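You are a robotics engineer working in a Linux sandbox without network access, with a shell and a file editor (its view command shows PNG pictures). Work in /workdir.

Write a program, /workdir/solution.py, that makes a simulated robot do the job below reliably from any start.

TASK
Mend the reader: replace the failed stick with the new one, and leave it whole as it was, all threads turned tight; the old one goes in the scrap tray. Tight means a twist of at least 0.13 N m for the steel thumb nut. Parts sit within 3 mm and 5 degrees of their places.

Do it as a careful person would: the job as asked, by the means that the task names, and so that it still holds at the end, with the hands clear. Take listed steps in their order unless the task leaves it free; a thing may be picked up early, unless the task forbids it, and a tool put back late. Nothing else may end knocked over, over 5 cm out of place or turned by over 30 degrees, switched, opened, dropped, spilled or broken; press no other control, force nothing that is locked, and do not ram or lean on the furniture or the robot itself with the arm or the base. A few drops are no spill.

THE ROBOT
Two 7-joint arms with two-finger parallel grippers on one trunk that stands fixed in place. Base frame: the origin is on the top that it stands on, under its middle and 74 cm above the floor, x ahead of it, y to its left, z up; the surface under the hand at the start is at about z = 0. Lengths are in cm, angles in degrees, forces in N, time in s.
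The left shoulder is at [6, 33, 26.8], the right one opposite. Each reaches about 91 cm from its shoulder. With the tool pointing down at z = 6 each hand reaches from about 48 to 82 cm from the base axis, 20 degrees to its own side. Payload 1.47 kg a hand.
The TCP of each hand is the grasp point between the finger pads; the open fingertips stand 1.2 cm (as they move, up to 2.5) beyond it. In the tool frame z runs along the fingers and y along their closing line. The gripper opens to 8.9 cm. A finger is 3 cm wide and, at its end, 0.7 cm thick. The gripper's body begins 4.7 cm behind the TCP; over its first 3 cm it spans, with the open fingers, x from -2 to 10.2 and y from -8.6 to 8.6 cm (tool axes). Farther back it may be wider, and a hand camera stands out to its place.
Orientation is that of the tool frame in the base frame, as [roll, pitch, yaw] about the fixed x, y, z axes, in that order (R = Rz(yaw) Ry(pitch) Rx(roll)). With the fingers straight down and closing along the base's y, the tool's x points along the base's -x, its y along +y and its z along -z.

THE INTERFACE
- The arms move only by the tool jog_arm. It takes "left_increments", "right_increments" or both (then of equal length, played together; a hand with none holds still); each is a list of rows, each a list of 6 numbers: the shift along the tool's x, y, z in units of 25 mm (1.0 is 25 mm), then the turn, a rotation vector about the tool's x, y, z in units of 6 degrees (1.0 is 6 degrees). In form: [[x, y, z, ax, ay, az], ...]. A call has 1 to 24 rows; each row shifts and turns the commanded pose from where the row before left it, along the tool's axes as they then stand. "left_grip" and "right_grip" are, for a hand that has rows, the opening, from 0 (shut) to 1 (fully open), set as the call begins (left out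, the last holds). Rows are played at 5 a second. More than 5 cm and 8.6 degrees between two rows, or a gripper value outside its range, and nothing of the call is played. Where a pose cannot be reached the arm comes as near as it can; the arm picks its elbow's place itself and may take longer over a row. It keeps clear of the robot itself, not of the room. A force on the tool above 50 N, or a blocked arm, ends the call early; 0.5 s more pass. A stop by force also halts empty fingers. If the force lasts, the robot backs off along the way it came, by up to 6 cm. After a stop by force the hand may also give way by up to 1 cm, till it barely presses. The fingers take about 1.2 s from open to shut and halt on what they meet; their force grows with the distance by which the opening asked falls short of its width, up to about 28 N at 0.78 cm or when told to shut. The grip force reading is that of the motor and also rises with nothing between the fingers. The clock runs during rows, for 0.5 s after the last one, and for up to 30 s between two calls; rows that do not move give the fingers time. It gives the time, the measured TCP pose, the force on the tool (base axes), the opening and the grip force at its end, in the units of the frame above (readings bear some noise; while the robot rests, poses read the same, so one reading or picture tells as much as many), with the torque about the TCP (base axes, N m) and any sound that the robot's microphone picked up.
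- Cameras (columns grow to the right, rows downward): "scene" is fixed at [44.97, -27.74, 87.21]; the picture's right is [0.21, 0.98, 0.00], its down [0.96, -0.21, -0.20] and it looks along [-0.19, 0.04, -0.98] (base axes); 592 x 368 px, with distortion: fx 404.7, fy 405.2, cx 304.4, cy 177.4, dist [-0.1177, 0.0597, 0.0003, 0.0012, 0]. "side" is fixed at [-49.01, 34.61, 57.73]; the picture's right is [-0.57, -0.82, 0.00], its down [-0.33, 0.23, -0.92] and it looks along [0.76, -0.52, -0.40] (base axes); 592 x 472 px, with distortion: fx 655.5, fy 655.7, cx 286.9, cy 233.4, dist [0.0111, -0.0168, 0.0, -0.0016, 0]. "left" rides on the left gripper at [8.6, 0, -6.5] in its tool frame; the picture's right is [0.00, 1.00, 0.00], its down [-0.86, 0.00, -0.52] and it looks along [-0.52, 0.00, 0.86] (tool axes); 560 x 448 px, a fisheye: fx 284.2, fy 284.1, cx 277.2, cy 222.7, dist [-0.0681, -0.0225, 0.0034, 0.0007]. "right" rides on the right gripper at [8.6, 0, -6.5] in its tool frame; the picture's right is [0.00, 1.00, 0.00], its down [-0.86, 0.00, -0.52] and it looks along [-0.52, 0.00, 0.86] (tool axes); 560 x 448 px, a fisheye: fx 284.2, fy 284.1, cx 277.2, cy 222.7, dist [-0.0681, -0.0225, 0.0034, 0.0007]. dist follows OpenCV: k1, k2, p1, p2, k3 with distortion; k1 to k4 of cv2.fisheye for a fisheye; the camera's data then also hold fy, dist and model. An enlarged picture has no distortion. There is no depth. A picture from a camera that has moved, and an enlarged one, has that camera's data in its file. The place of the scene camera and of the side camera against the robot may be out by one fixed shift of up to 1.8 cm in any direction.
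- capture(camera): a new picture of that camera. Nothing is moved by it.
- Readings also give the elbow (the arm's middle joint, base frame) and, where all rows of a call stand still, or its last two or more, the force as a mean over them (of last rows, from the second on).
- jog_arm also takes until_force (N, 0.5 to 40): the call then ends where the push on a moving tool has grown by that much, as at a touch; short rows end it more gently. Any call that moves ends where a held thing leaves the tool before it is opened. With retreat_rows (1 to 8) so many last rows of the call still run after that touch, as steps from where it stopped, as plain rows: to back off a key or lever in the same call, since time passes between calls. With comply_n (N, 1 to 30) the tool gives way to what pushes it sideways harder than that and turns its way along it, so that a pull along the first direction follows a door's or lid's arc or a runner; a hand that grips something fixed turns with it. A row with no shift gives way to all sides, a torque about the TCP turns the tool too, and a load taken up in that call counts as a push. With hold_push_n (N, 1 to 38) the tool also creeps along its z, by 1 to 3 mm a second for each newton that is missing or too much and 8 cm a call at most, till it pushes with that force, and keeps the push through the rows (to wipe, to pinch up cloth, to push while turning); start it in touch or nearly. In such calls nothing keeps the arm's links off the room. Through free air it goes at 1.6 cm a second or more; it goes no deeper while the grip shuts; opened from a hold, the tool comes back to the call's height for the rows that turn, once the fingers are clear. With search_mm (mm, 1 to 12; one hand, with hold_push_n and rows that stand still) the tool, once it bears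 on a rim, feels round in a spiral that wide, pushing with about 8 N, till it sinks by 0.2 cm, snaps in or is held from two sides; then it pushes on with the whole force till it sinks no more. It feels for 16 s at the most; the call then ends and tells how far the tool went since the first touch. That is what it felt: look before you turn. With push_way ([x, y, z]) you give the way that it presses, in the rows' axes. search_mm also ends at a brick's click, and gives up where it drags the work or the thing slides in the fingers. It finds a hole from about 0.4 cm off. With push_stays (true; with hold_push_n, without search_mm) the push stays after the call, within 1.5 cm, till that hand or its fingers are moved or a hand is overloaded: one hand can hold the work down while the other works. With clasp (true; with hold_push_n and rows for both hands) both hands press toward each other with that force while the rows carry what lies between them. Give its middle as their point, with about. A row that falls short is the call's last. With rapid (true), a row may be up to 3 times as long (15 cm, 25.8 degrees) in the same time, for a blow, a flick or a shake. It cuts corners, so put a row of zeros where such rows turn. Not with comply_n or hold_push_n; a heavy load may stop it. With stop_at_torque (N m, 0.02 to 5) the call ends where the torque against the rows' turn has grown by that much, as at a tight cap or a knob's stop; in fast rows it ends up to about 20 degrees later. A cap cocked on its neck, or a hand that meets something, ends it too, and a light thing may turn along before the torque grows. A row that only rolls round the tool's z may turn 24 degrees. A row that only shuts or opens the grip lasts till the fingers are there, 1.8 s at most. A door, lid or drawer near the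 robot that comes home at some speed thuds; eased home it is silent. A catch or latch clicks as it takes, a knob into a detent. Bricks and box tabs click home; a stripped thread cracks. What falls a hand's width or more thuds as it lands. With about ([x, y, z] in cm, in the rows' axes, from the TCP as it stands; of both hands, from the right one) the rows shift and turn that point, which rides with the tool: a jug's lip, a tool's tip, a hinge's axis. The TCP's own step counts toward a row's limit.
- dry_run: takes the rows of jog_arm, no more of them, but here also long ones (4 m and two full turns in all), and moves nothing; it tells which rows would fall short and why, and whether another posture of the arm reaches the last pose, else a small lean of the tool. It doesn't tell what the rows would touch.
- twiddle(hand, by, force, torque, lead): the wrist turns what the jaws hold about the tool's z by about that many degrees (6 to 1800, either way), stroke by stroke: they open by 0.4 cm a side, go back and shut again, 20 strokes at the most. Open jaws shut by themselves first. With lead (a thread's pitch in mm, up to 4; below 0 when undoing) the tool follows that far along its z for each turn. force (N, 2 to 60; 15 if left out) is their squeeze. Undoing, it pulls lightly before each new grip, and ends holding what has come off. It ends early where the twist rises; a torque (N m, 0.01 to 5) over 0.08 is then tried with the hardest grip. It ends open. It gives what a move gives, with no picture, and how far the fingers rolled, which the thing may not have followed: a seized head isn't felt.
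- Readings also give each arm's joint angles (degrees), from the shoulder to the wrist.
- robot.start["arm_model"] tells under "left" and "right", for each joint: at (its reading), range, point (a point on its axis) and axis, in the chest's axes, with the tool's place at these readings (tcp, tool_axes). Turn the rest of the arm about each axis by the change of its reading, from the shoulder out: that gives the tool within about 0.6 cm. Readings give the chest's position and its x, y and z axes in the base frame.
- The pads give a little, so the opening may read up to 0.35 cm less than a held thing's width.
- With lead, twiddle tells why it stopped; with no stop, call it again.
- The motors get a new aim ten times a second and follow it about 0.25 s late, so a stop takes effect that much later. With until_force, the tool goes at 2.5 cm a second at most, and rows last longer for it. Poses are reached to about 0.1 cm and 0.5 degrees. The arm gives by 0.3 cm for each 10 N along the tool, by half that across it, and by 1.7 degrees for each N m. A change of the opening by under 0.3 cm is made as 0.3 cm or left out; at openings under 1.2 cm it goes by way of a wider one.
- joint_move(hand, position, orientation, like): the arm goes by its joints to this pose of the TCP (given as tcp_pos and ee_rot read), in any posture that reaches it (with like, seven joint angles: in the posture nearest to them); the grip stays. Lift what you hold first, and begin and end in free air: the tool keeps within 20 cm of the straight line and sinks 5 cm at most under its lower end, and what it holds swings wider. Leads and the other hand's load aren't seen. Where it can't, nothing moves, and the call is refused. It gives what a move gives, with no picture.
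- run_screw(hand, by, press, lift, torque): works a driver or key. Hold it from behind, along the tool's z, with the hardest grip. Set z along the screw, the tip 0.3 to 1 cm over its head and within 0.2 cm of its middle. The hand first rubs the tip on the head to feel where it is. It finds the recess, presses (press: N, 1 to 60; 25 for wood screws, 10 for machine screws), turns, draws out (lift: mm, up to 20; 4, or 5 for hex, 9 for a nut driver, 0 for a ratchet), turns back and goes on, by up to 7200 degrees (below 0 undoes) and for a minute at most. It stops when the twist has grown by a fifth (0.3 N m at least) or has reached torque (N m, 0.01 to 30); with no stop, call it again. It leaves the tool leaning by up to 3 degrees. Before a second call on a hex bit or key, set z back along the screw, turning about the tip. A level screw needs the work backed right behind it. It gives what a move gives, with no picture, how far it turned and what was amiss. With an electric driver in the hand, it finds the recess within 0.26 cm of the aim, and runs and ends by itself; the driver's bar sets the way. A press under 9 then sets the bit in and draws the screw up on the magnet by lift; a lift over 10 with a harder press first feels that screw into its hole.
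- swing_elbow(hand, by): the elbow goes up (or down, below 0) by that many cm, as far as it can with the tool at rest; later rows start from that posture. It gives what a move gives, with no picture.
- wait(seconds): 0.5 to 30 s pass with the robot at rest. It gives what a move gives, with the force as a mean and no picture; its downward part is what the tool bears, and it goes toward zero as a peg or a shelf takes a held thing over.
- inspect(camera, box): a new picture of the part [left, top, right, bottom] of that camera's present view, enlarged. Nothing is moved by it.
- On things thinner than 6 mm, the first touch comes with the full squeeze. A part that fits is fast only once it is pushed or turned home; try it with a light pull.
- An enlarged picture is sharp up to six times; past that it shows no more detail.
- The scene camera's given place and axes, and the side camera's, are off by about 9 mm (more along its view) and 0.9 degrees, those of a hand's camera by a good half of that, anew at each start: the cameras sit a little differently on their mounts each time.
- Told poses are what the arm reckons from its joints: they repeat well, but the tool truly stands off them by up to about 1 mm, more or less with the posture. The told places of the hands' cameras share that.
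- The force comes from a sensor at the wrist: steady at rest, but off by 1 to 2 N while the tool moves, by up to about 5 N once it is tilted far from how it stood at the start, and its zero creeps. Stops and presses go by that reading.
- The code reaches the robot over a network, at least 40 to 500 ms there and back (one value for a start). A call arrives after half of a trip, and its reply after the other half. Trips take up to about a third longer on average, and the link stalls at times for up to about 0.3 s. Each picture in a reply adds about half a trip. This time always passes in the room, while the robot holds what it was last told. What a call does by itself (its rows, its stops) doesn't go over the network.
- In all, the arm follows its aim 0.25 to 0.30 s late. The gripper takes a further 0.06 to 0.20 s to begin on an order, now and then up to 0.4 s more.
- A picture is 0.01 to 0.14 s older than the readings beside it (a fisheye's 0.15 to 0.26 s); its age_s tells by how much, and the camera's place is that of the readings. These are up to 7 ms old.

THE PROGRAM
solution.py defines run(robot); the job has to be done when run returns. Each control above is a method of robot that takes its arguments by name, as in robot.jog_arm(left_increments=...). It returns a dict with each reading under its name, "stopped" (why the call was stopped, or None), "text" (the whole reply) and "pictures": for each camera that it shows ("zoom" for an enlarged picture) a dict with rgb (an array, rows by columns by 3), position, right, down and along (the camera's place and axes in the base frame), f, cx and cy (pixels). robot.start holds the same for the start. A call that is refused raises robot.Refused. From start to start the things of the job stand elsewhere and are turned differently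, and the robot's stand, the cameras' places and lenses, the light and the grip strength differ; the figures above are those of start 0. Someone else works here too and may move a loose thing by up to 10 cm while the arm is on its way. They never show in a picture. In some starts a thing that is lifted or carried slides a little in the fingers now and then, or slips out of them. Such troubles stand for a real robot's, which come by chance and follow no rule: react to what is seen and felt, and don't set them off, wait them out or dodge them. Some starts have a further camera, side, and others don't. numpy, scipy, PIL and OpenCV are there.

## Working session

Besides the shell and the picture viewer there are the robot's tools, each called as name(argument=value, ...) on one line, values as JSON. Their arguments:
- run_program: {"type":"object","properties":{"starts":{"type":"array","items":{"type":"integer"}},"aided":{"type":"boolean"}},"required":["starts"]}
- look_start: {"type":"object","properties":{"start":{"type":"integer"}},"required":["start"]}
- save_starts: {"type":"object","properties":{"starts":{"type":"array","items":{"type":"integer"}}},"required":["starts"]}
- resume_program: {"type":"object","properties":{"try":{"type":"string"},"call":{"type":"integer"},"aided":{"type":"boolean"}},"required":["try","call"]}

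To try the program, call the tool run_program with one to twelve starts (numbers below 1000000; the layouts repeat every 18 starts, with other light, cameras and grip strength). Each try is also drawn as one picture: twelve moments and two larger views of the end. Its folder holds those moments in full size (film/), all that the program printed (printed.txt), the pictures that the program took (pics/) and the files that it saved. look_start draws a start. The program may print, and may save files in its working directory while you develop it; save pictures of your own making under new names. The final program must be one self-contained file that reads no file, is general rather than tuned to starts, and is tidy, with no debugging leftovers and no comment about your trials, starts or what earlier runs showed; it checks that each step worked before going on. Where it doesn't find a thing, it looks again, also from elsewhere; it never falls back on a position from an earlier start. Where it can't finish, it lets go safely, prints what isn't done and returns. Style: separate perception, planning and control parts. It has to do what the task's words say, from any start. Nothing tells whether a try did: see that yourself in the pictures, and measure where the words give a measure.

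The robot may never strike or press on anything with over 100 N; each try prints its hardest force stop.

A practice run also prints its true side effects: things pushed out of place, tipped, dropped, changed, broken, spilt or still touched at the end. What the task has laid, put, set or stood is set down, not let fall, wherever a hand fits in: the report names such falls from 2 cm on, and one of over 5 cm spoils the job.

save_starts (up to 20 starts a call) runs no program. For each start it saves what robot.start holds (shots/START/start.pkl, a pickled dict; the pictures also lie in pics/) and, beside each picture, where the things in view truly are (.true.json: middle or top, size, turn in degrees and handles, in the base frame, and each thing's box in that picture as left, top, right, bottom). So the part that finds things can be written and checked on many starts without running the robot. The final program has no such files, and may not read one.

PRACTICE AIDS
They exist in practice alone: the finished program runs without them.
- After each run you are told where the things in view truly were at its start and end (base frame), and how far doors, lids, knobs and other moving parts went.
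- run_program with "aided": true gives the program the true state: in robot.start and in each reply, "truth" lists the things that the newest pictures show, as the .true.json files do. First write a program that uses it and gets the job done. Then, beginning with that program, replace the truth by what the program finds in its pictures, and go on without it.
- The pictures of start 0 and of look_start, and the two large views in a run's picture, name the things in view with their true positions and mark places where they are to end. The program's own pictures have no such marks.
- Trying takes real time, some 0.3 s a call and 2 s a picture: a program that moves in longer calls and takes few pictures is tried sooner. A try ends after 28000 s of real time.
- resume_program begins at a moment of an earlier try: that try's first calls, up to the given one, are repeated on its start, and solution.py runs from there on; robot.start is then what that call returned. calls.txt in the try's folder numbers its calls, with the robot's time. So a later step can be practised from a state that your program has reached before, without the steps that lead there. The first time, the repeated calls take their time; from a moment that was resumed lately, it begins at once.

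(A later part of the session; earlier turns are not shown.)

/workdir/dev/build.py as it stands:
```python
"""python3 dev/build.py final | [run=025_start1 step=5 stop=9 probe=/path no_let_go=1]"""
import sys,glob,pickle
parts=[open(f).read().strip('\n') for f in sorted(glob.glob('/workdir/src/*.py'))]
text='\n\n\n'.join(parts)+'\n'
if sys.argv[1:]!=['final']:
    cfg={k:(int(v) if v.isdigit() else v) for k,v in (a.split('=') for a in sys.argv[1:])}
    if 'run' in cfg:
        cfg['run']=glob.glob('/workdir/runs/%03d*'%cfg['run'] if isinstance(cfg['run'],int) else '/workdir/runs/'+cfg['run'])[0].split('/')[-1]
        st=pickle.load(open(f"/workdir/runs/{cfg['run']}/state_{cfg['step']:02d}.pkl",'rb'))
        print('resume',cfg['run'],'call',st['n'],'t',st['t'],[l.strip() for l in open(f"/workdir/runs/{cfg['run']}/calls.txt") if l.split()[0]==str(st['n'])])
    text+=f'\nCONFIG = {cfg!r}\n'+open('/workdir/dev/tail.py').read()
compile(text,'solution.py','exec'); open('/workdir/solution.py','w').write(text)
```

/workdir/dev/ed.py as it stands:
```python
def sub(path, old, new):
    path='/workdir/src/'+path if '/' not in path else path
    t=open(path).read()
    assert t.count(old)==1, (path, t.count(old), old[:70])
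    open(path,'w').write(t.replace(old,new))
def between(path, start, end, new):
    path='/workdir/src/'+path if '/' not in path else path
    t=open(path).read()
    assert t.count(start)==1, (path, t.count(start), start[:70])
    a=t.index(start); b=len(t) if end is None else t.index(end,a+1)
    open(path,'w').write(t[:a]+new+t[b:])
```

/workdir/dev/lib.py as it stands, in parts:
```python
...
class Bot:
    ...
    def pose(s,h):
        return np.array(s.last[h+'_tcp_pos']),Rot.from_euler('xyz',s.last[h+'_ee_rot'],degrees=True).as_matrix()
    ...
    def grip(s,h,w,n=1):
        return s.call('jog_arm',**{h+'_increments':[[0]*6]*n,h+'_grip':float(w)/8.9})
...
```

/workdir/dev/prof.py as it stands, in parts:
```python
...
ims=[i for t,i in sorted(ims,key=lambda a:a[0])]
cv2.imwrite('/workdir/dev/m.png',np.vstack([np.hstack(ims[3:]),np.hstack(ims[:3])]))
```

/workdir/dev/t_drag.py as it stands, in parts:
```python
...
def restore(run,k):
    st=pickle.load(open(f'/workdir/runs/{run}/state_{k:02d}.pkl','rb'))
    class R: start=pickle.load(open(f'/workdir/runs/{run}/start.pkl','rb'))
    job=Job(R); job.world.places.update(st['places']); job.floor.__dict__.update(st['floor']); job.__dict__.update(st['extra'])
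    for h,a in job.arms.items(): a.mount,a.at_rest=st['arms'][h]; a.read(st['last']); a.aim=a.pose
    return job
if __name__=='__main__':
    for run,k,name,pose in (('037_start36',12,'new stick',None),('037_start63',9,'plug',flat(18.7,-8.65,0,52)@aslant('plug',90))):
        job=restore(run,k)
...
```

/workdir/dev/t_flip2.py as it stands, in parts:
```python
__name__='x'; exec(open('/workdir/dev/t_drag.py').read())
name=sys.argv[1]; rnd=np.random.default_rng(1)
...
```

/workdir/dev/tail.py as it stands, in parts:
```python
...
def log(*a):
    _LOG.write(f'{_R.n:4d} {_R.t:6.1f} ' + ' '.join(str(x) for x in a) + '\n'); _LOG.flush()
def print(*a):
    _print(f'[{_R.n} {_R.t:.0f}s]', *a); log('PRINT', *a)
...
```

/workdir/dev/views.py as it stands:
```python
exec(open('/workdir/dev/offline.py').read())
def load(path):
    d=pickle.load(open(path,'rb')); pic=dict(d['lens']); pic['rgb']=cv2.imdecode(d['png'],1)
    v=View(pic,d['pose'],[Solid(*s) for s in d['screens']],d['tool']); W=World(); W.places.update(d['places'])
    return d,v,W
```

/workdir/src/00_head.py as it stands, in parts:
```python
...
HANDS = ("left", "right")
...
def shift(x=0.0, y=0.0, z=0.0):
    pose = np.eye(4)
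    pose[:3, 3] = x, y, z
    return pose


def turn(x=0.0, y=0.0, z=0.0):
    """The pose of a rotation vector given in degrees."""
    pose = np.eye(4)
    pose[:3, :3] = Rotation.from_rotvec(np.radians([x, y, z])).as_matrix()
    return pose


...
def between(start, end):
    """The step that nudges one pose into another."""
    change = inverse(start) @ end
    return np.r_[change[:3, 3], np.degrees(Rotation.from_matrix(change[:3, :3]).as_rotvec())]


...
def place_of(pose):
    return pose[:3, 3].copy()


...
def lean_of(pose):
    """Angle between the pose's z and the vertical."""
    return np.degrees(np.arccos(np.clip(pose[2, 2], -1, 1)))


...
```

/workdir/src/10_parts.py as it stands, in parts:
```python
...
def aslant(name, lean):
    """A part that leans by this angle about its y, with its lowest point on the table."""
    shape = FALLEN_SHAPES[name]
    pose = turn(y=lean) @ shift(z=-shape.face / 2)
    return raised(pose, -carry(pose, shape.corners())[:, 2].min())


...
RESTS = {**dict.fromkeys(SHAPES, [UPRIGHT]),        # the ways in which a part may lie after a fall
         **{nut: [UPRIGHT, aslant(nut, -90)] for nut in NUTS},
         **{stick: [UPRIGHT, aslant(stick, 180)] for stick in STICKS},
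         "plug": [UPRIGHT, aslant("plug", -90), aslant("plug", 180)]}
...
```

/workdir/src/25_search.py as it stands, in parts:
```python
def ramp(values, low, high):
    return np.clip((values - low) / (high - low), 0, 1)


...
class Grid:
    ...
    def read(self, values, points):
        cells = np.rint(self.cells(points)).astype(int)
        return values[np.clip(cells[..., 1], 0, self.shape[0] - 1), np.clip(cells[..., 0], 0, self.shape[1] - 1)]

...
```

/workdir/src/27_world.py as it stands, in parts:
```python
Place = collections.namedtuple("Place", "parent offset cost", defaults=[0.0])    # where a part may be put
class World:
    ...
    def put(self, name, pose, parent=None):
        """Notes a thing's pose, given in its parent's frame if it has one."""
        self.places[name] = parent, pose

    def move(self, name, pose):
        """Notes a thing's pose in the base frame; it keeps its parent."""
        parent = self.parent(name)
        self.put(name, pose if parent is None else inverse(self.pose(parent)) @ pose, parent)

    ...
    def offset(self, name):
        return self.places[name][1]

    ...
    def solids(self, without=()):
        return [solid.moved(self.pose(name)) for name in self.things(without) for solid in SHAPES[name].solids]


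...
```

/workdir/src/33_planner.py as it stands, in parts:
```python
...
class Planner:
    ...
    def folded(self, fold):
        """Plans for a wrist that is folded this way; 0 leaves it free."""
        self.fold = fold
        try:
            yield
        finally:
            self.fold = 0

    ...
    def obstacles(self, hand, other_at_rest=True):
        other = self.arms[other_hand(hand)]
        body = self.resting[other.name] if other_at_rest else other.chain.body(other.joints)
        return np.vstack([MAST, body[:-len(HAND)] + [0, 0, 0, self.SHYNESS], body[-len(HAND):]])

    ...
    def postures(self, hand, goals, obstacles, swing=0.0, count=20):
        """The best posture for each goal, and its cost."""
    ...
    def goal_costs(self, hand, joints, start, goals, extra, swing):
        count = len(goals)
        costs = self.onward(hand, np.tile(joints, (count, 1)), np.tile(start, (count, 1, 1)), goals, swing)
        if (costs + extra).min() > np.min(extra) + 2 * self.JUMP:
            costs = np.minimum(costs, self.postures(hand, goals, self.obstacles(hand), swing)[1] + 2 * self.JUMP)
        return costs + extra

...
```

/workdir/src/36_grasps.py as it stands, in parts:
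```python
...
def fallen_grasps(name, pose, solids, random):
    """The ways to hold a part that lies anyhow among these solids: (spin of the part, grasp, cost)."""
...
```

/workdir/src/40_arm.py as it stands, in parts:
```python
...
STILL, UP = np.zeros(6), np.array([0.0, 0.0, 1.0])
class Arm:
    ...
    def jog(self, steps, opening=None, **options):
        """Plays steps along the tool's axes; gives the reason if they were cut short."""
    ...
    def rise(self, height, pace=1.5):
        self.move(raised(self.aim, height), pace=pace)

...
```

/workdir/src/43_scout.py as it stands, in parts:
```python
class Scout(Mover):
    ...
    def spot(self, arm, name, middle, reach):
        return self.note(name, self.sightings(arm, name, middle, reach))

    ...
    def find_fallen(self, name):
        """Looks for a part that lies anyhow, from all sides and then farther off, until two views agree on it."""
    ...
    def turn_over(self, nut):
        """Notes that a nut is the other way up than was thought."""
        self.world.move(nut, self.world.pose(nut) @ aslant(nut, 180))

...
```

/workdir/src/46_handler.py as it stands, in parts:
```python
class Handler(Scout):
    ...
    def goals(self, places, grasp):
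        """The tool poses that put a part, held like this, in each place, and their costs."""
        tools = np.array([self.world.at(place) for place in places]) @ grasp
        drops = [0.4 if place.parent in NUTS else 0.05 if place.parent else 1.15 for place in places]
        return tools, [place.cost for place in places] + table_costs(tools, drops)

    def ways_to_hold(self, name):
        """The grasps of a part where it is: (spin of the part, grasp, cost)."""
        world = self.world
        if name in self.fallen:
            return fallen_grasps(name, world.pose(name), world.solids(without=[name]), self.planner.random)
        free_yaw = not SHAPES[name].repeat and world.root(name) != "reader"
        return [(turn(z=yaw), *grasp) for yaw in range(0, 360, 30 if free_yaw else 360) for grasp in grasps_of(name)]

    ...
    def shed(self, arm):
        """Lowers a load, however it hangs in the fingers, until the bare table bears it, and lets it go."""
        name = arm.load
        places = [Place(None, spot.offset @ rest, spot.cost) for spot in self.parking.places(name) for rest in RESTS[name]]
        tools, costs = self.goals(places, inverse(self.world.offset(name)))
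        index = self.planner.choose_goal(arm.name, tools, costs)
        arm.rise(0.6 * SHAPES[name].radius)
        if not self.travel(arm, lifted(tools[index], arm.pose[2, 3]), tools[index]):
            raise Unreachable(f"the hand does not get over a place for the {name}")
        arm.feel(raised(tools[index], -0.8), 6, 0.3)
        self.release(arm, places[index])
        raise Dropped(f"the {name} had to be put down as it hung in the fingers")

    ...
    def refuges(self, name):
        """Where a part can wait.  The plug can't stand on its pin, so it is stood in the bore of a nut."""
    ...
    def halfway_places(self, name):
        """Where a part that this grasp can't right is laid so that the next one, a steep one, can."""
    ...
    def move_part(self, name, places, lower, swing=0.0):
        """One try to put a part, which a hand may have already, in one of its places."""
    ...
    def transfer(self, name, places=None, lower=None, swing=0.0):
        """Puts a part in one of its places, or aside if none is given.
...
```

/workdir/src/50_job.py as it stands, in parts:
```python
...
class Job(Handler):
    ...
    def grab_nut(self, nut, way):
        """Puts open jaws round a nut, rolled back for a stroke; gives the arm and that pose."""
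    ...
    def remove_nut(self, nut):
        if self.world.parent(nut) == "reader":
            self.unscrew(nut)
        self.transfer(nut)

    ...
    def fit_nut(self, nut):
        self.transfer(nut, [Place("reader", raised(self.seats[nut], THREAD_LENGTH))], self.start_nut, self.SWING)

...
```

```bash
cd /workdir && cat > /tmp/t.py <<'E'
__name__='x'; exec(open('/workdir/dev/t_drag.py').read())
name='new stick'
job=restore('056_start215',1); w=job.world; pl=job.planner
cv2.imwrite('/workdir/dev/m.png',cv2.resize(cv2.imread('/workdir/runs/056_start215/floor.png'),None,fx=2,fy=2))
for sp in job.parking.places(name,30)[::8][1:3]:
    w.put(name, sp.offset@aslant(name,180)); job.fallen[name]=[]
    print(place_of(sp.offset),[(tuple(place_of(p.offset)[:2].round().tolist()),round(float(p.cost),1)) for p in job.halfway_places(name)[::2]])
    places=job.refuges(name); opts=job.ways_to_hold(name); G=[job.goals(places,o[1]) for o in opts]
    c=np.array([o[2] for o in opts]); tools=np.array([w.pose(name)@s@g for s,g,_ in opts])
    fore=np.array([np.min(costs + 5 * ramp(poses[:, 2, 2], -0.75, -0.35)) for poses, costs in G])
    for hand in HANDS:
      with pl.folded(1):
        j,pc=pl.postures(hand,tools,pl.obstacles(hand))
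        for k in np.argsort(pc+c+fore)[:4]:
            g,e=G[k]; gc=pl.goal_costs(hand,j[k],tools[k],g,e,0); b=gc.argmin()
            print('  ',hand,f'lean {180-lean_of(tools[k]):.0f} pick {pc[k]:.1f} opt {c[k]:.1f} goal {gc[b]:.1f} (place {e[b]:.1f}, lean {lean_of(places[b].offset):.0f})')
E
python3 /tmp/t.py
```

```text
[45.24  3.08  0.  ] [((32.0, -34.0), 11.0), ((12.0, -19.0), 11.0), ((9.0, -15.0), 11.5), ((9.0, -16.0), 11.7), ((45.0, -21.0), 13.4), ((44.0, -21.0), 13.8), ((44.0, -22.0), 15.2), ((29.0, 12.0), 15.2), ((47.0, -27.0), 15.3), ((38.0, 11.0), 15.6), ((15.0, 21.0), 23.2), ((12.0, -19.0), 27.0)]
   left lean 0 pick 17.3 opt 2.5 goal 11.6 (place 11.4, lean 180)
   left lean 0 pick 17.3 opt 2.6 goal 11.6 (place 11.4, lean 180)
   left lean 15 pick 15.2 opt 4.7 goal 11.5 (place 11.1, lean 180)
   left lean 15 pick 15.7 opt 4.7 goal 11.2 (place 11.1, lean 180)
   right lean 0 pick 17.3 opt 2.5 goal 11.9 (place 11.1, lean 180)
   right lean 0 pick 17.3 opt 2.6 goal 11.9 (place 11.1, lean 180)
   right lean 15 pick 15.2 opt 4.7 goal 11.8 (place 11.1, lean 180)
   right lean 15 pick 15.7 opt 4.7 goal 11.6 (place 11.1, lean 180)
[15.24 19.58  0.  ] [((12.0, -19.0), 11.0), ((9.0, -15.0), 11.4), ((9.0, -16.0), 11.6), ((44.0, -21.0), 13.8), ((45.0, -21.0), 13.9), ((44.0, -22.0), 15.2), ((29.0, 12.0), 15.2), ((47.0, -27.0), 15.2), ((38.0, 11.0), 15.5), ((44.0, 6.0), 17.0), ((45.0, 3.0), 20.9), ((12.0, -19.0), 27.0)]
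   left lean 15 pick 18.4 opt 4.5 goal 17.5 (place 11.4, lean 180)
   left lean 15 pick 20.2 opt 5.4 goal 14.2 (place 11.7, lean 180)
   left lean 15 pick 23.2 opt 4.3 goal 11.7 (place 11.4, lean 180)
   left lean 52 pick 33.6 opt 8.7 goal 3.2 (place 1.7, lean 77)
   right lean 0 pick 16.6 opt 2.7 goal 14.1 (place 14.1, lean 180)
   right lean 0 pick 16.4 opt 3.8 goal 14.1 (place 14.1, lean 180)
   right lean 0 pick 16.7 opt 3.6 goal 14.1 (place 14.1, lean 180)
   right lean 0 pick 18.2 opt 3.1 goal 13.7 (place 13.5, lean 180)
```

View /workdir/dev/m.png

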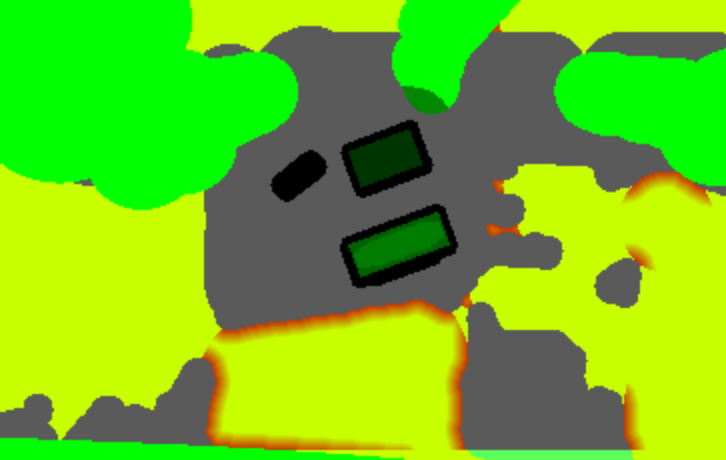

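```bash
cd /workdir; for r in 056_start212 056_start249; do echo $r; grep -n "LOOSEN\|PRINT\|=====" runs/$r/log.txt | head -12 | cut -c1-140; done; awk '/LOOSEN False/{print NR; exit}' runs/056_start212/log.txt > /tmp/n; n=$(cat /tmp/n); sed -n "$((n-23)),$((n-8))p" runs/056_start212/log.txt | cut -c1-230; cat runs/058_start20/printed.txt | cut -c1-150 | tail -22;  cat runs/058_start21/printed.txt | cut -c1-150 | tail -22
```

```text
056_start212
1:   0    0.0 ===== 0 find the reader, the new stick and the tray
131:  52  106.2 ===== 1 take the first nut off
156:  63  137.6 LOOSEN True cpu 0.0
285: 178  328.5 ===== 2 take the second nut off
317: 203  378.4 LOOSEN False cpu 0.1
318: 203  378.4 PRINT Trouble: the second nut is too tight for the fingers; beginning the step again.
321: 205  383.6 ===== 2 take the second nut off
353: 230  433.4 LOOSEN False cpu 0.0
354: 230  433.4 PRINT Trouble: the second nut is too tight for the fingers; beginning the step again.
357: 232  438.7 ===== 2 take the second nut off
389: 257  488.0 LOOSEN False cpu 0.1
390: 257  488.0 PRINT Could not take the second nut off: the second nut is too tight for the fingers.
056_start249
1:   0    0.0 ===== 0 find the reader, the new stick and the tray
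163:  67  130.8 ===== 1 take the first nut off
189:  78  165.1 LOOSEN True cpu 0.0
331: 196  366.6 ===== 2 take the second nut off
372: 223  427.6 LOOSEN False cpu 0.0
373: 223  427.6 PRINT Trouble: the second nut is too tight for the fingers; beginning the step again.
376: 225  432.9 ===== 2 take the second nut off
408: 250  483.7 LOOSEN False cpu 0.1
409: 250  483.7 PRINT Trouble: the second nut is too tight for the fingers; beginning the step again.
412: 252  488.8 ===== 2 take the second nut off
444: 277  540.1 LOOSEN False cpu 0.1
445: 277  540.1 PRINT Could not take the second nut off: the second nut is too tight for the fingers.
 182  335.2   jog_a r 6 [ 0.02 -0.03  2.12 -0.02 -0.12 23.45] force=6 -> [32.66, 9.75, 8.12] [-179.9, 0.0, 49.9] F [0.0, -0.4, 0.0] T [0.06, 0.0, 0.0] w 3.19   
 183  337.4   jog_a r 8 [ 0.01 -0.01  2.4  -0.06  0.01 -0.04] force=5 -> [32.64, 9.69, 5.75] [-179.9, 0.0, 49.9] F [0.1, -0.2, 0.0] T [0.02, 0.02, -0.01] w 3.19   
 183  337.4 COME_DOWN True cpu 0.0
 184  341.2   jog_a r 13 [  0.   0.   0.   0.   0. -47.] grip=1.1 -> [32.69, 9.75, 5.82] [179.8, -0.1, 96.9] F [-0.8, -0.3, 2.4] T [0.05, -0.02, -0.1] w 2.16   
 185  342.7   jog_a r 3 [ 0.    0.    0.    0.    0.   46.93] grip=2.7 -> [32.67, 9.71, 5.71] [-179.9, 0.0, 49.8] F [0.2, -0.4, 0.0] T [0.05, 0.03, -0.01] w 2.68   
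 186  344.1   jog_a r 13 [  0.   0.   0.   0.   0. -47.] torque=0.17 grip=1.1 -> [32.67, 9.7, 5.71] [-180.0, 0.0, 50.2] F [0.5, 0.0, 0.1] T [0.02, 0.02, 0.1] w 2.16   STOP stopped in row 3 (right hand): the torque grew by the amou
 187  345.8   jog_a r 3 [0.   0.   0.   0.   0.   0.16] grip=2.7 -> [32.67, 9.69, 5.7] [-180.0, 0.0, 49.7] F [0.1, -0.1, -0.3] T [0.02, 0.01, -0.01] w 2.68   
 188  349.4   jog_a r 13 [  0.   0.   0.   0.   0. -47.] grip=1.1 -> [32.7, 9.66, 5.69] [179.8, -0.1, 96.5] F [0.1, -0.2, 0.1] T [0.01, -0.11, -0.06] w 2.16   
 189  350.8   jog_a r 3 [ 0.    0.    0.    0.    0.   46.77] grip=2.7 -> [32.68, 9.64, 5.73] [180.0, 0.0, 49.8] F [-0.1, 0.0, 0.0] T [0.0, -0.02, -0.01] w 2.68   
 190  352.3   jog_a r 13 [  0.   0.   0.   0.   0. -47.] torque=0.17 grip=1.1 -> [32.64, 9.69, 5.75] [180.0, 0.0, 50.3] F [0.1, 0.1, 0.1] T [0.01, 0.04, 0.09] w 2.16   STOP stopped in row 3 (right hand): the torque grew by the amo
 191  353.8   jog_a r 3 [0.   0.   0.   0.   0.   0.26] grip=2.7 -> [32.65, 9.69, 5.74] [-180.0, 0.0, 49.8] F [-0.1, 0.0, 0.2] T [0.0, -0.02, 0.0] w 2.68   
 192  357.4   jog_a r 13 [  0.   0.   0.   0.   0. -47.] grip=1.1 -> [32.68, 9.66, 5.73] [179.8, -0.1, 96.8] F [0.2, -0.2, 0.0] T [0.0, -0.02, -0.11] w 2.16   
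 193  358.8   jog_a r 3 [ 0.    0.    0.    0.    0.   46.88] grip=2.7 -> [32.6, 9.66, 5.73] [-179.9, 0.0, 49.9] F [0.3, -0.4, 0.0] T [0.04, 0.06, -0.01] w 2.68   
 194  360.4   jog_a r 13 [  0.   0.   0.   0.   0. -47.] torque=0.17 grip=1.1 -> [32.63, 9.65, 5.74] [-179.9, 0.0, 50.4] F [0.3, -0.2, 0.0] T [0.04, 0.01, 0.11] w 2.16   STOP stopped in row 3 (right hand): the torque grew by the a
 195  361.9   jog_a r 3 [0.   0.   0.   0.   0.   0.36] grip=2.7 -> [32.63, 9.65, 5.74] [-179.9, 0.0, 49.8] F [-0.2, -0.4, 0.1] T [0.06, -0.03, -0.01] w 2.68   
 196  365.7   jog_a r 13 [  0.   0.   0.   0.   0. -47.] grip=1.1 -> [32.71, 9.59, 5.73] [-180.0, 0.0, 96.6] F [1.8, -1.6, 0.4] T [-0.03, -0.05, -0.11] w 2.16   
slow 1.1 roll 47.2 Tz 0.13 w 2.21 ff 27.7 nut/reader (-18.0, -131.0) 
slow 0 roll 46.9 Tz 0.15 w 2.21 ff 28.0 nut/reader (-19.0, -131.0) 
fast 0 roll 46.7 Tz 0.1 w 2.21 ff 27.4 nut/reader (-19.0, -131.0) 
fast 0 roll 47.0 Tz 0.15 w 2.21 ff 27.8 nut/reader (-19.0, -131.0) 
rapid the robot refused a move (row 2 steps farther than a row can; nothing moved)
rapid the robot refused a move (row 2 steps farther than a row can; nothing moved)
rapid the robot refused a move (row 2 steps farther than a row can; nothing moved)
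twiddle None roll 39.8 Tz 0.0 w 3.29 ff 0.0 nut/reader (-19.0, -131.0) 
[183 370s] Trouble: the robot refused a move (row 2 steps farther than a row can; nothing moved); beginning the step again.
== 1 [186 377s] take the first nut off
begin roll 0.1 Tz 0.01 w 3.19 ff 0.1 nut/reader (-19.0, -131.0) 
slow 1.1 roll 47.0 Tz 0.09 w 2.21 ff 28.2 nut/reader (-20.0, -131.0) 
slow 0 roll 47.2 Tz 0.14 w 2.21 ff 27.9 nut/reader (-20.0, -131.0) 
fast 0 roll 47.0 Tz 0.15 w 2.21 ff 27.9 nut/reader (-20.0, -131.0) 
fast 0 roll 47.0 Tz 0.13 w 2.21 ff 27.4 nut/reader (-20.0, -131.0) 
rapid the robot refused a move (row 2 steps farther than a row can; nothing moved)
rapid the robot refused a move (row 2 steps farther than a row can; nothing moved)
rapid the robot refused a move (row 2 steps farther than a row can; nothing moved)
twiddle None roll 40.2 Tz 0.01 w 3.29 ff 0.1 nut/reader (-21.0, -131.0) 
[249 493s] Could not take the first nut off: the robot refused a move (row 2 steps farther than a row can; nothing moved).
[255 512s] Not done: take the first nut off; take the second nut off; take the hood off; take the heat sink off; look into the reader; pull the plug; 
END calls 255 sim 512 real 634 cpu 24
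rock x roll 47.2 Tz 0.05 w 2.21 ff 27.6 nut/reader (-23.0, -93.0) 
edge 0.7 roll 46.8 Tz 0.14 w 2.21 ff 27.9 nut/reader (-24.0, -93.0) 
edge 1.1 roll 47.3 Tz 0.11 w 1.93 ff 27.6 nut/reader (-24.0, -93.0) 
edge 1.4 roll 46.7 Tz -0.02 w 0.0 ff 22.3 nut/reader (-24.0, -94.0) 
edge -1.1 roll 47.0 Tz 0.2 w 2.21 ff 28.0 nut/reader (-27.0, -92.0) 
edge -1.4 roll 47.0 Tz 0.18 w 2.21 ff 27.5 nut/reader (-28.0, -94.0) 
[239 480s] Trouble: the robot refused a move (row 2 steps farther than a row can; nothing moved); beginning the step again.
== 1 [242 487s] take the first nut off
begin roll 0.2 Tz 0.0 w 3.25 ff 0.0 nut/reader (-28.0, -94.0) 
slow 1.1 roll 46.7 Tz 0.18 w 2.21 ff 27.8 nut/reader (-28.0, -94.0) 
slow 0 roll 47.0 Tz 0.24 w 2.21 ff 28.6 nut/reader (-29.0, -94.0) 
twiddle None roll 40.1 Tz -0.01 w 3.25 ff 0.2 nut/reader (-29.0, -94.0) 
tilt x roll 46.8 Tz 0.2 w 2.21 ff 27.1 nut/reader (-29.0, -94.0) 
rock x roll 46.7 Tz 0.15 w 2.21 ff 27.9 nut/reader (-29.0, -94.0) 
edge 0.7 roll 47.0 Tz 0.23 w 2.21 ff 28.2 nut/reader (-30.0, -94.0) 
edge 1.1 roll 47.1 Tz -0.02 w 1.99 ff 28.4 nut/reader (-30.0, -95.0) 
edge 1.4 STOP roll 21.7 Tz 0.0 w 0.0 ff 22.9 nut/reader (-30.0, -98.0) 
edge -1.1 roll 46.9 Tz 0.23 w 2.16 ff 28.3 nut/reader (-31.0, -96.0) 
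edge -1.4 roll 47.3 Tz 0.23 w 2.16 ff 28.0 nut/reader (-35.0, -95.0) 
[333 665s] Could not take the first nut off: the robot refused a move (row 2 steps farther than a row can; nothing moved).
[341 686s] Not done: take the first nut off; take the second nut off; take the hood off; take the heat sink off; look into the reader; pull the plug; 
END calls 341 sim 686 real 1023 cpu 28
```

```bash
cd /workdir && cat dev/nuts.py dev/first.py; cat dev/p_zone.py; tail -30 runs/059_start212/printed.txt | cut -c1-220; ls runs/056_start212 | grep -v "^[ov]_"; grep -n "grip=1.1" runs/056_start249/log.txt | sed -n '3,9p' | cut -c1-200
```

```text
import re,sys,glob
for d in sorted(glob.glob('runs/'+sys.argv[1]+'*')):
    try: L=open(d+'/log.txt').read().split('\n')
    except: continue
    step=None; rec={}
    for l in L:
        m=re.search(r'===== (\d+)',l)
        if m: step=int(m.group(1)); continue
        if step in(1,2,16,18) and 'jog_a' in l and re.search(r'\[ *-?0\. +-?0\. +-?0\. +-?0\. +-?0\. +-?47\.',l) and re.search(r'grip=1\.[17]',l):
            t=float(re.search(r'T \[.*?, .*?, (.*?)\]',l).group(1)); rec.setdefault(step,[]).append((t,'grip=1.1' in l,'STOP' in l))
    print(d[5:], end=' ')
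    for s,r in rec.items():
        if s<5: print(f'| {s}: n={len(r)} ', ' '.join(f'{t:.2f}' for t,f,_ in r[:6]), end='')
        else: print(f'| {s}: n={len(r)} ', ' '.join(f'{t:.2f}{"S" if st else ""}' for t,f,st in r[-4:]), end='')
    print()
import glob,re,sys
for d in sorted(glob.glob('/workdir/runs/05[0-9]_*')):
    try: L=open(d+'/log.txt').read().split('\n')
    except: continue
    out=[]
    for step in ('===== 1 ','===== 2 '):
        i=next((k for k,l in enumerate(L) if step in l),None)
        if i is None: continue
        S=[]
        for l in L[i:]:
            if 'LOOSEN' in l: break
            if 'grip=1.1' in l:
                T=re.search(r'T \[(.*?)\] w (\S+)',l); S.append(('%s/%s%s'%(T[1].split(',')[2].strip(),T[2],'S' if 'STOP' in l else '')))
        out.append(' '.join(S[:6]))
    print(d.split('/')[-1], ' | '.join(out))
def go(job, robot):
    arm, start = job.grab_nut('second nut', -1)
    def yaw():
        robot.capture(camera=arm.name)
        t = min([t for t in robot.truth if t['name'] == 'steel thumb nut'], key=lambda t: np.linalg.norm(np.array(t['centre']) - place_of(arm.pose)))
        r = [t['yaw'] for t in robot.truth if t['name'] in ('reader base', 'fan hood')]
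        return round((t['yaw'] - r[0] + 90) % 180 - 90)
    R = lambda a: [0, 0, 0, 0, 0, a]
    def state(look=True): return '%d:%s/%.2f/%.2f' % (round(-between(start, arm.pose)[5]), yaw() if look else '', arm.opening, arm.torque[2])
    arm.grip(1.1); _print('grip', state())
    for way, n in ((-1, 15), (1, 12), (-1, 12), (1, 12)):
        out = []
        for k in range(n):
            arm.jog([R(3 * way)] + [STILL] * 3); out.append(state(k % 3 == 2))
        _print('steps', *out)
    for rows, cycles in ((10, 10), (2, 10)):
        out = []
        for c in range(cycles):
            arm.jog([R(-36 / rows)] * rows); out.append(state(False))
            arm.jog([R(36 / rows)] * rows); out.append(state(c % 3 == 0))
        _print('rows', rows, *out)
    raise SystemExit
try: go(job, robot)
except Failure as e: _print(e); raise SystemExit
== 0 [0 0s] find the reader, the new stick and the tray
== 1 [52 105s] take the first nut off
grip 0:0/2.21/0.03
steps 3:/2.16/-0.06 6:/2.16/-0.04 9:2/2.11/-0.09 12:/2.11/-0.08 15:/2.11/-0.04 18:10/2.11/-0.03 21:/2.11/-0.03 24:/2.11/-0.06 27:19/2.11/-0.02 30:/2.11/-0.04 33:/2.11/-0.02 36:28/2.11/0.01 39:/2.11/-0.01 42:/2.11/-0.01 4
steps 42:/2.11/-0.03 39:/2.11/0.01 36:28/2.11/0.01 33:/2.11/0.01 30:/2.11/0.00 27:19/2.11/-0.02 24:/2.11/-0.05 21:/2.11/0.06 18:10/2.11/0.03 15:/2.11/0.07 12:/2.11/0.03 9:1/2.11/0.13
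steps 12:/2.11/-0.07 15:/2.11/-0.06 18:10/2.11/0.03 21:/2.11/-0.06 24:/2.11/-0.06 27:19/2.11/-0.02 30:/2.11/-0.01 33:/2.11/0.00 36:28/2.11/-0.02 39:/2.11/0.00 42:/2.11/-0.02 45:37/2.11/-0.01
steps 42:/2.11/0.00 39:/2.11/0.01 36:28/2.11/0.01 33:/2.11/0.02 30:/2.11/0.03 27:19/2.11/-0.04 24:/2.11/0.02 21:/2.11/0.05 18:10/2.11/0.00 15:/2.11/0.06 12:/2.11/0.06 9:1/2.11/0.11
rows 10 45:/2.11/-0.02 9:1/2.11/0.12 45:/2.11/0.02 9:/2.11/0.14 45:/2.11/-0.03 9:/2.11/0.11 45:/2.11/-0.01 9:1/2.11/0.09 45:/2.11/0.00 9:/2.11/0.13 45:/2.11/0.02 9:/2.11/0.07 45:/2.11/0.02 9:1/2.11/0.13 45:/2.11/0.01 9:/
rows 2 45:/2.11/0.02 9:0/2.11/0.13 45:/2.11/0.02 9:/2.11/0.05 45:/2.11/-0.02 9:/2.11/0.03 45:/2.11/0.02 9:0/2.11/0.08 45:/2.11/0.02 9:/2.11/0.03 45:/2.11/0.01 9:/2.11/0.12 45:/2.11/0.01 9:0/2.11/0.13 45:/2.11/0.02 9:/2.1
END calls 177 sim 278 real 565 cpu 22
calls.txt
film.png
floor.png
log.txt
printed.txt
solution.py
start.pkl
state_00.pkl
state_01.pkl
state_02.pkl
301: 183  337.1   jog_a r 1 [0. 0. 0. 0. 0. 0.] grip=1.1 -> [20.23, -40.74, 6.26] [-179.9, -0.2, 46.8] F [-0.3, 0.5, 0.3] T [-0.02, -0.03, -0.01] w 2.21   
352: 204  388.6   jog_a r 13 [  0.   0.   0.   0.   0. -47.] grip=1.1 -> [31.08, -29.12, 5.79] [-179.8, -0.1, 69.9] F [-0.5, 0.1, 0.3] T [-0.08, -0.1, -0.17] w 2.21   
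354: 206  391.7   jog_a r 13 [  0.   0.   0.   0.   0. -47.] torque=0.17 grip=1.1 -> [31.09, -29.06, 5.78] [179.9, 0.1, 26.2] F [0.4, 0.4, 0.1] T [-0.07, -0.07, 0.14] w 2.12   STOP stopped in row 4 (r
356: 208  397.1   jog_a r 13 [  0.   0.   0.   0.   0. -47.] grip=1.1 -> [31.07, -29.1, 5.74] [-179.9, 0.1, 69.4] F [-1.3, -0.2, 1.0] T [0.0, -0.13, -0.13] w 2.21   
358: 210  400.4   jog_a r 13 [  0.   0.   0.   0.   0. -47.] torque=0.17 grip=1.1 -> [31.09, -29.06, 5.81] [179.9, 0.1, 25.7] F [0.0, -0.2, 0.1] T [0.0, -0.06, 0.1] w 2.12   STOP stopped in row 4 (rig
360: 212  405.5   jog_a r 13 [  0.   0.   0.   0.   0. -47.] grip=1.1 -> [31.07, -29.1, 5.77] [-179.9, 0.1, 69.5] F [-0.2, 0.6, 0.2] T [0.0, -0.04, -0.19] w 2.21   
362: 214  408.8   jog_a r 13 [  0.   0.   0.   0.   0. -47.] torque=0.17 grip=1.1 -> [31.05, -29.05, 5.87] [179.9, 0.1, 26.5] F [0.1, 0.3, 0.4] T [-0.04, -0.04, 0.12] w 2.12   STOP stopped in row 4 (r
```

```bash
cd /workdir && cat > dev/p_mix.py <<'E'
N = int(os.getcwd().split('start')[-1])
def truth(name): return [(t['centre'], t['tilt'], t['yaw']) for t in robot.truth if t['name'] == name and 'centre' in t]

def jam(job, robot):
    nut = 'first nut'
    R = lambda a: [0, 0, 0, 0, 0, a]
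    def angle(arm):
        robot.capture(camera=arm.name)
        t = min([t for t in robot.truth if t['name'] == 'steel thumb nut'], key=lambda t: np.linalg.norm(np.array(t['centre']) - place_of(arm.pose)))
        r = [t for t in robot.truth if t['name'] in ('reader base', 'fan hood')][0]
        return round((t['yaw'] - r['yaw'] + 90) % 180 - 90), r['centre'][:2], r['yaw']
    def group(way, x, rows, n, tag):
        arm, start = job.grab_nut(nut, way); out = []
        for i in range(n):
            arm.move(start @ shift(x), pace=1)
            s = arm.jog([STILL] + [between(shift(x), turn(z=way * 47 / rows) @ shift(x))] * rows, 0.0)
            out.append(f'w {arm.opening} Tz {arm.torque[2]} F {arm.force[:2]}' + (' STOP' if s else ''))
            ok = arm.opening > 1.8
            arm.grip(3.0)
            if not ok: break
        a = angle(arm); _print(tag, 'way', way, 'x', x, 'rows', rows, a, *out); arm.grip(3.2); arm.rise(job.HOVER)
        return a[0]
    for k in range(7):
        a = group(1, (-1.25, -1.4, -1.1)[k % 3], (4, 12)[k % 2], 2, 'tighten')
        if a <= -38: break
    for x, rows, n in ((0, 12, 3), (0, 2, 5), (-0.7, 2, 2), (-1.1, 4, 2), (-1.25, 4, 2), (-1.4, 4, 2), (-1.25, 12, 2), (-1.4, 12, 2)):
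        if group(-1, x, rows, n, 'undo') > 0: break

def flip_stick(job, robot):
    name = 'new stick'; w = job.world; F = aslant(name, 180)
    job.ways_to_hold = lambda n: [(s, F @ g, c) for s, g, c in fallen_grasps(n, w.pose(n) @ F, w.solids(without=[n]), job.planner.random)]
    for _ in range(4):
        places = [Place(None, p.offset @ aslant(name, lean) @ F, p.cost + c) for p in job.parking.places(name)[:25] for lean, c in ((70, .5), (-70, .5), (77, 1.5), (-77, 1.5))]
        places += [Place(None, p.offset @ F, p.cost) for p in job.halfway_places(name)]
        turns = job.half_turns[name]
        try: job.move_part(name, places, job.put_aside)
        except Dropped: job.find_fallen(name)
        _print('setup', place_of(w.pose(name)), lean_of(w.pose(name)), truth('new stick'))
        if lean_of(w.pose(name)) > 90: break
        job.half_turns[name] = turns + 1
    del job.ways_to_hold; job.half_turns.clear()
    log('PRINT', 'now righting')
    job.transfer(name)
    _print('righted', place_of(w.pose(name)), lean_of(w.pose(name)), truth('new stick'))

def flip_nut(job, robot):
    nut = 'first nut'; job.remove_nut(nut); job.turn_over(nut); job.fallen[nut] = []
    job.transfer(nut); _print('flipped', truth('steel thumb nut'))
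    job.fit_nut(nut); _print('fitted', truth('steel thumb nut'))

try: (jam if N in (20, 21, 22, 23) else flip_nut if N in (219, 215, 24) else flip_stick)(job, robot)
except Failure as e: _print('FAILED', e)
except Exception: _print(traceback.format_exc()[-900:])
raise SystemExit
E
python3 dev/undefined.py; awk 'length>120{print FILENAME": "FNR}' src/*.py; python3 dev/build.py probe=/workdir/dev/p_mix.py probe_step=1
```

```text
undefined {}
attrs set()
unused []
long lines []
src/46_handler.py: 144
```

```bash
cd /workdir && cat > /tmp/e5.py <<'E'
exec(open('/workdir/dev/ed.py').read())
sub('46_handler.py','''        name = arm.load
        places = [Place(None, spot.offset @ rest, spot.cost) for spot in self.parking.places(name) for rest in RESTS[name]]
''','''        name, spots = arm.load, self.parking.places(arm.load)
        places = [Place(None, spot.offset @ rest, spot.cost) for spot in spots for rest in RESTS[name]]
''')
E
python3 /tmp/e5.py; python3 dev/build.py probe=/workdir/dev/p_mix.py probe_step=1
```

```text
(no output)
```

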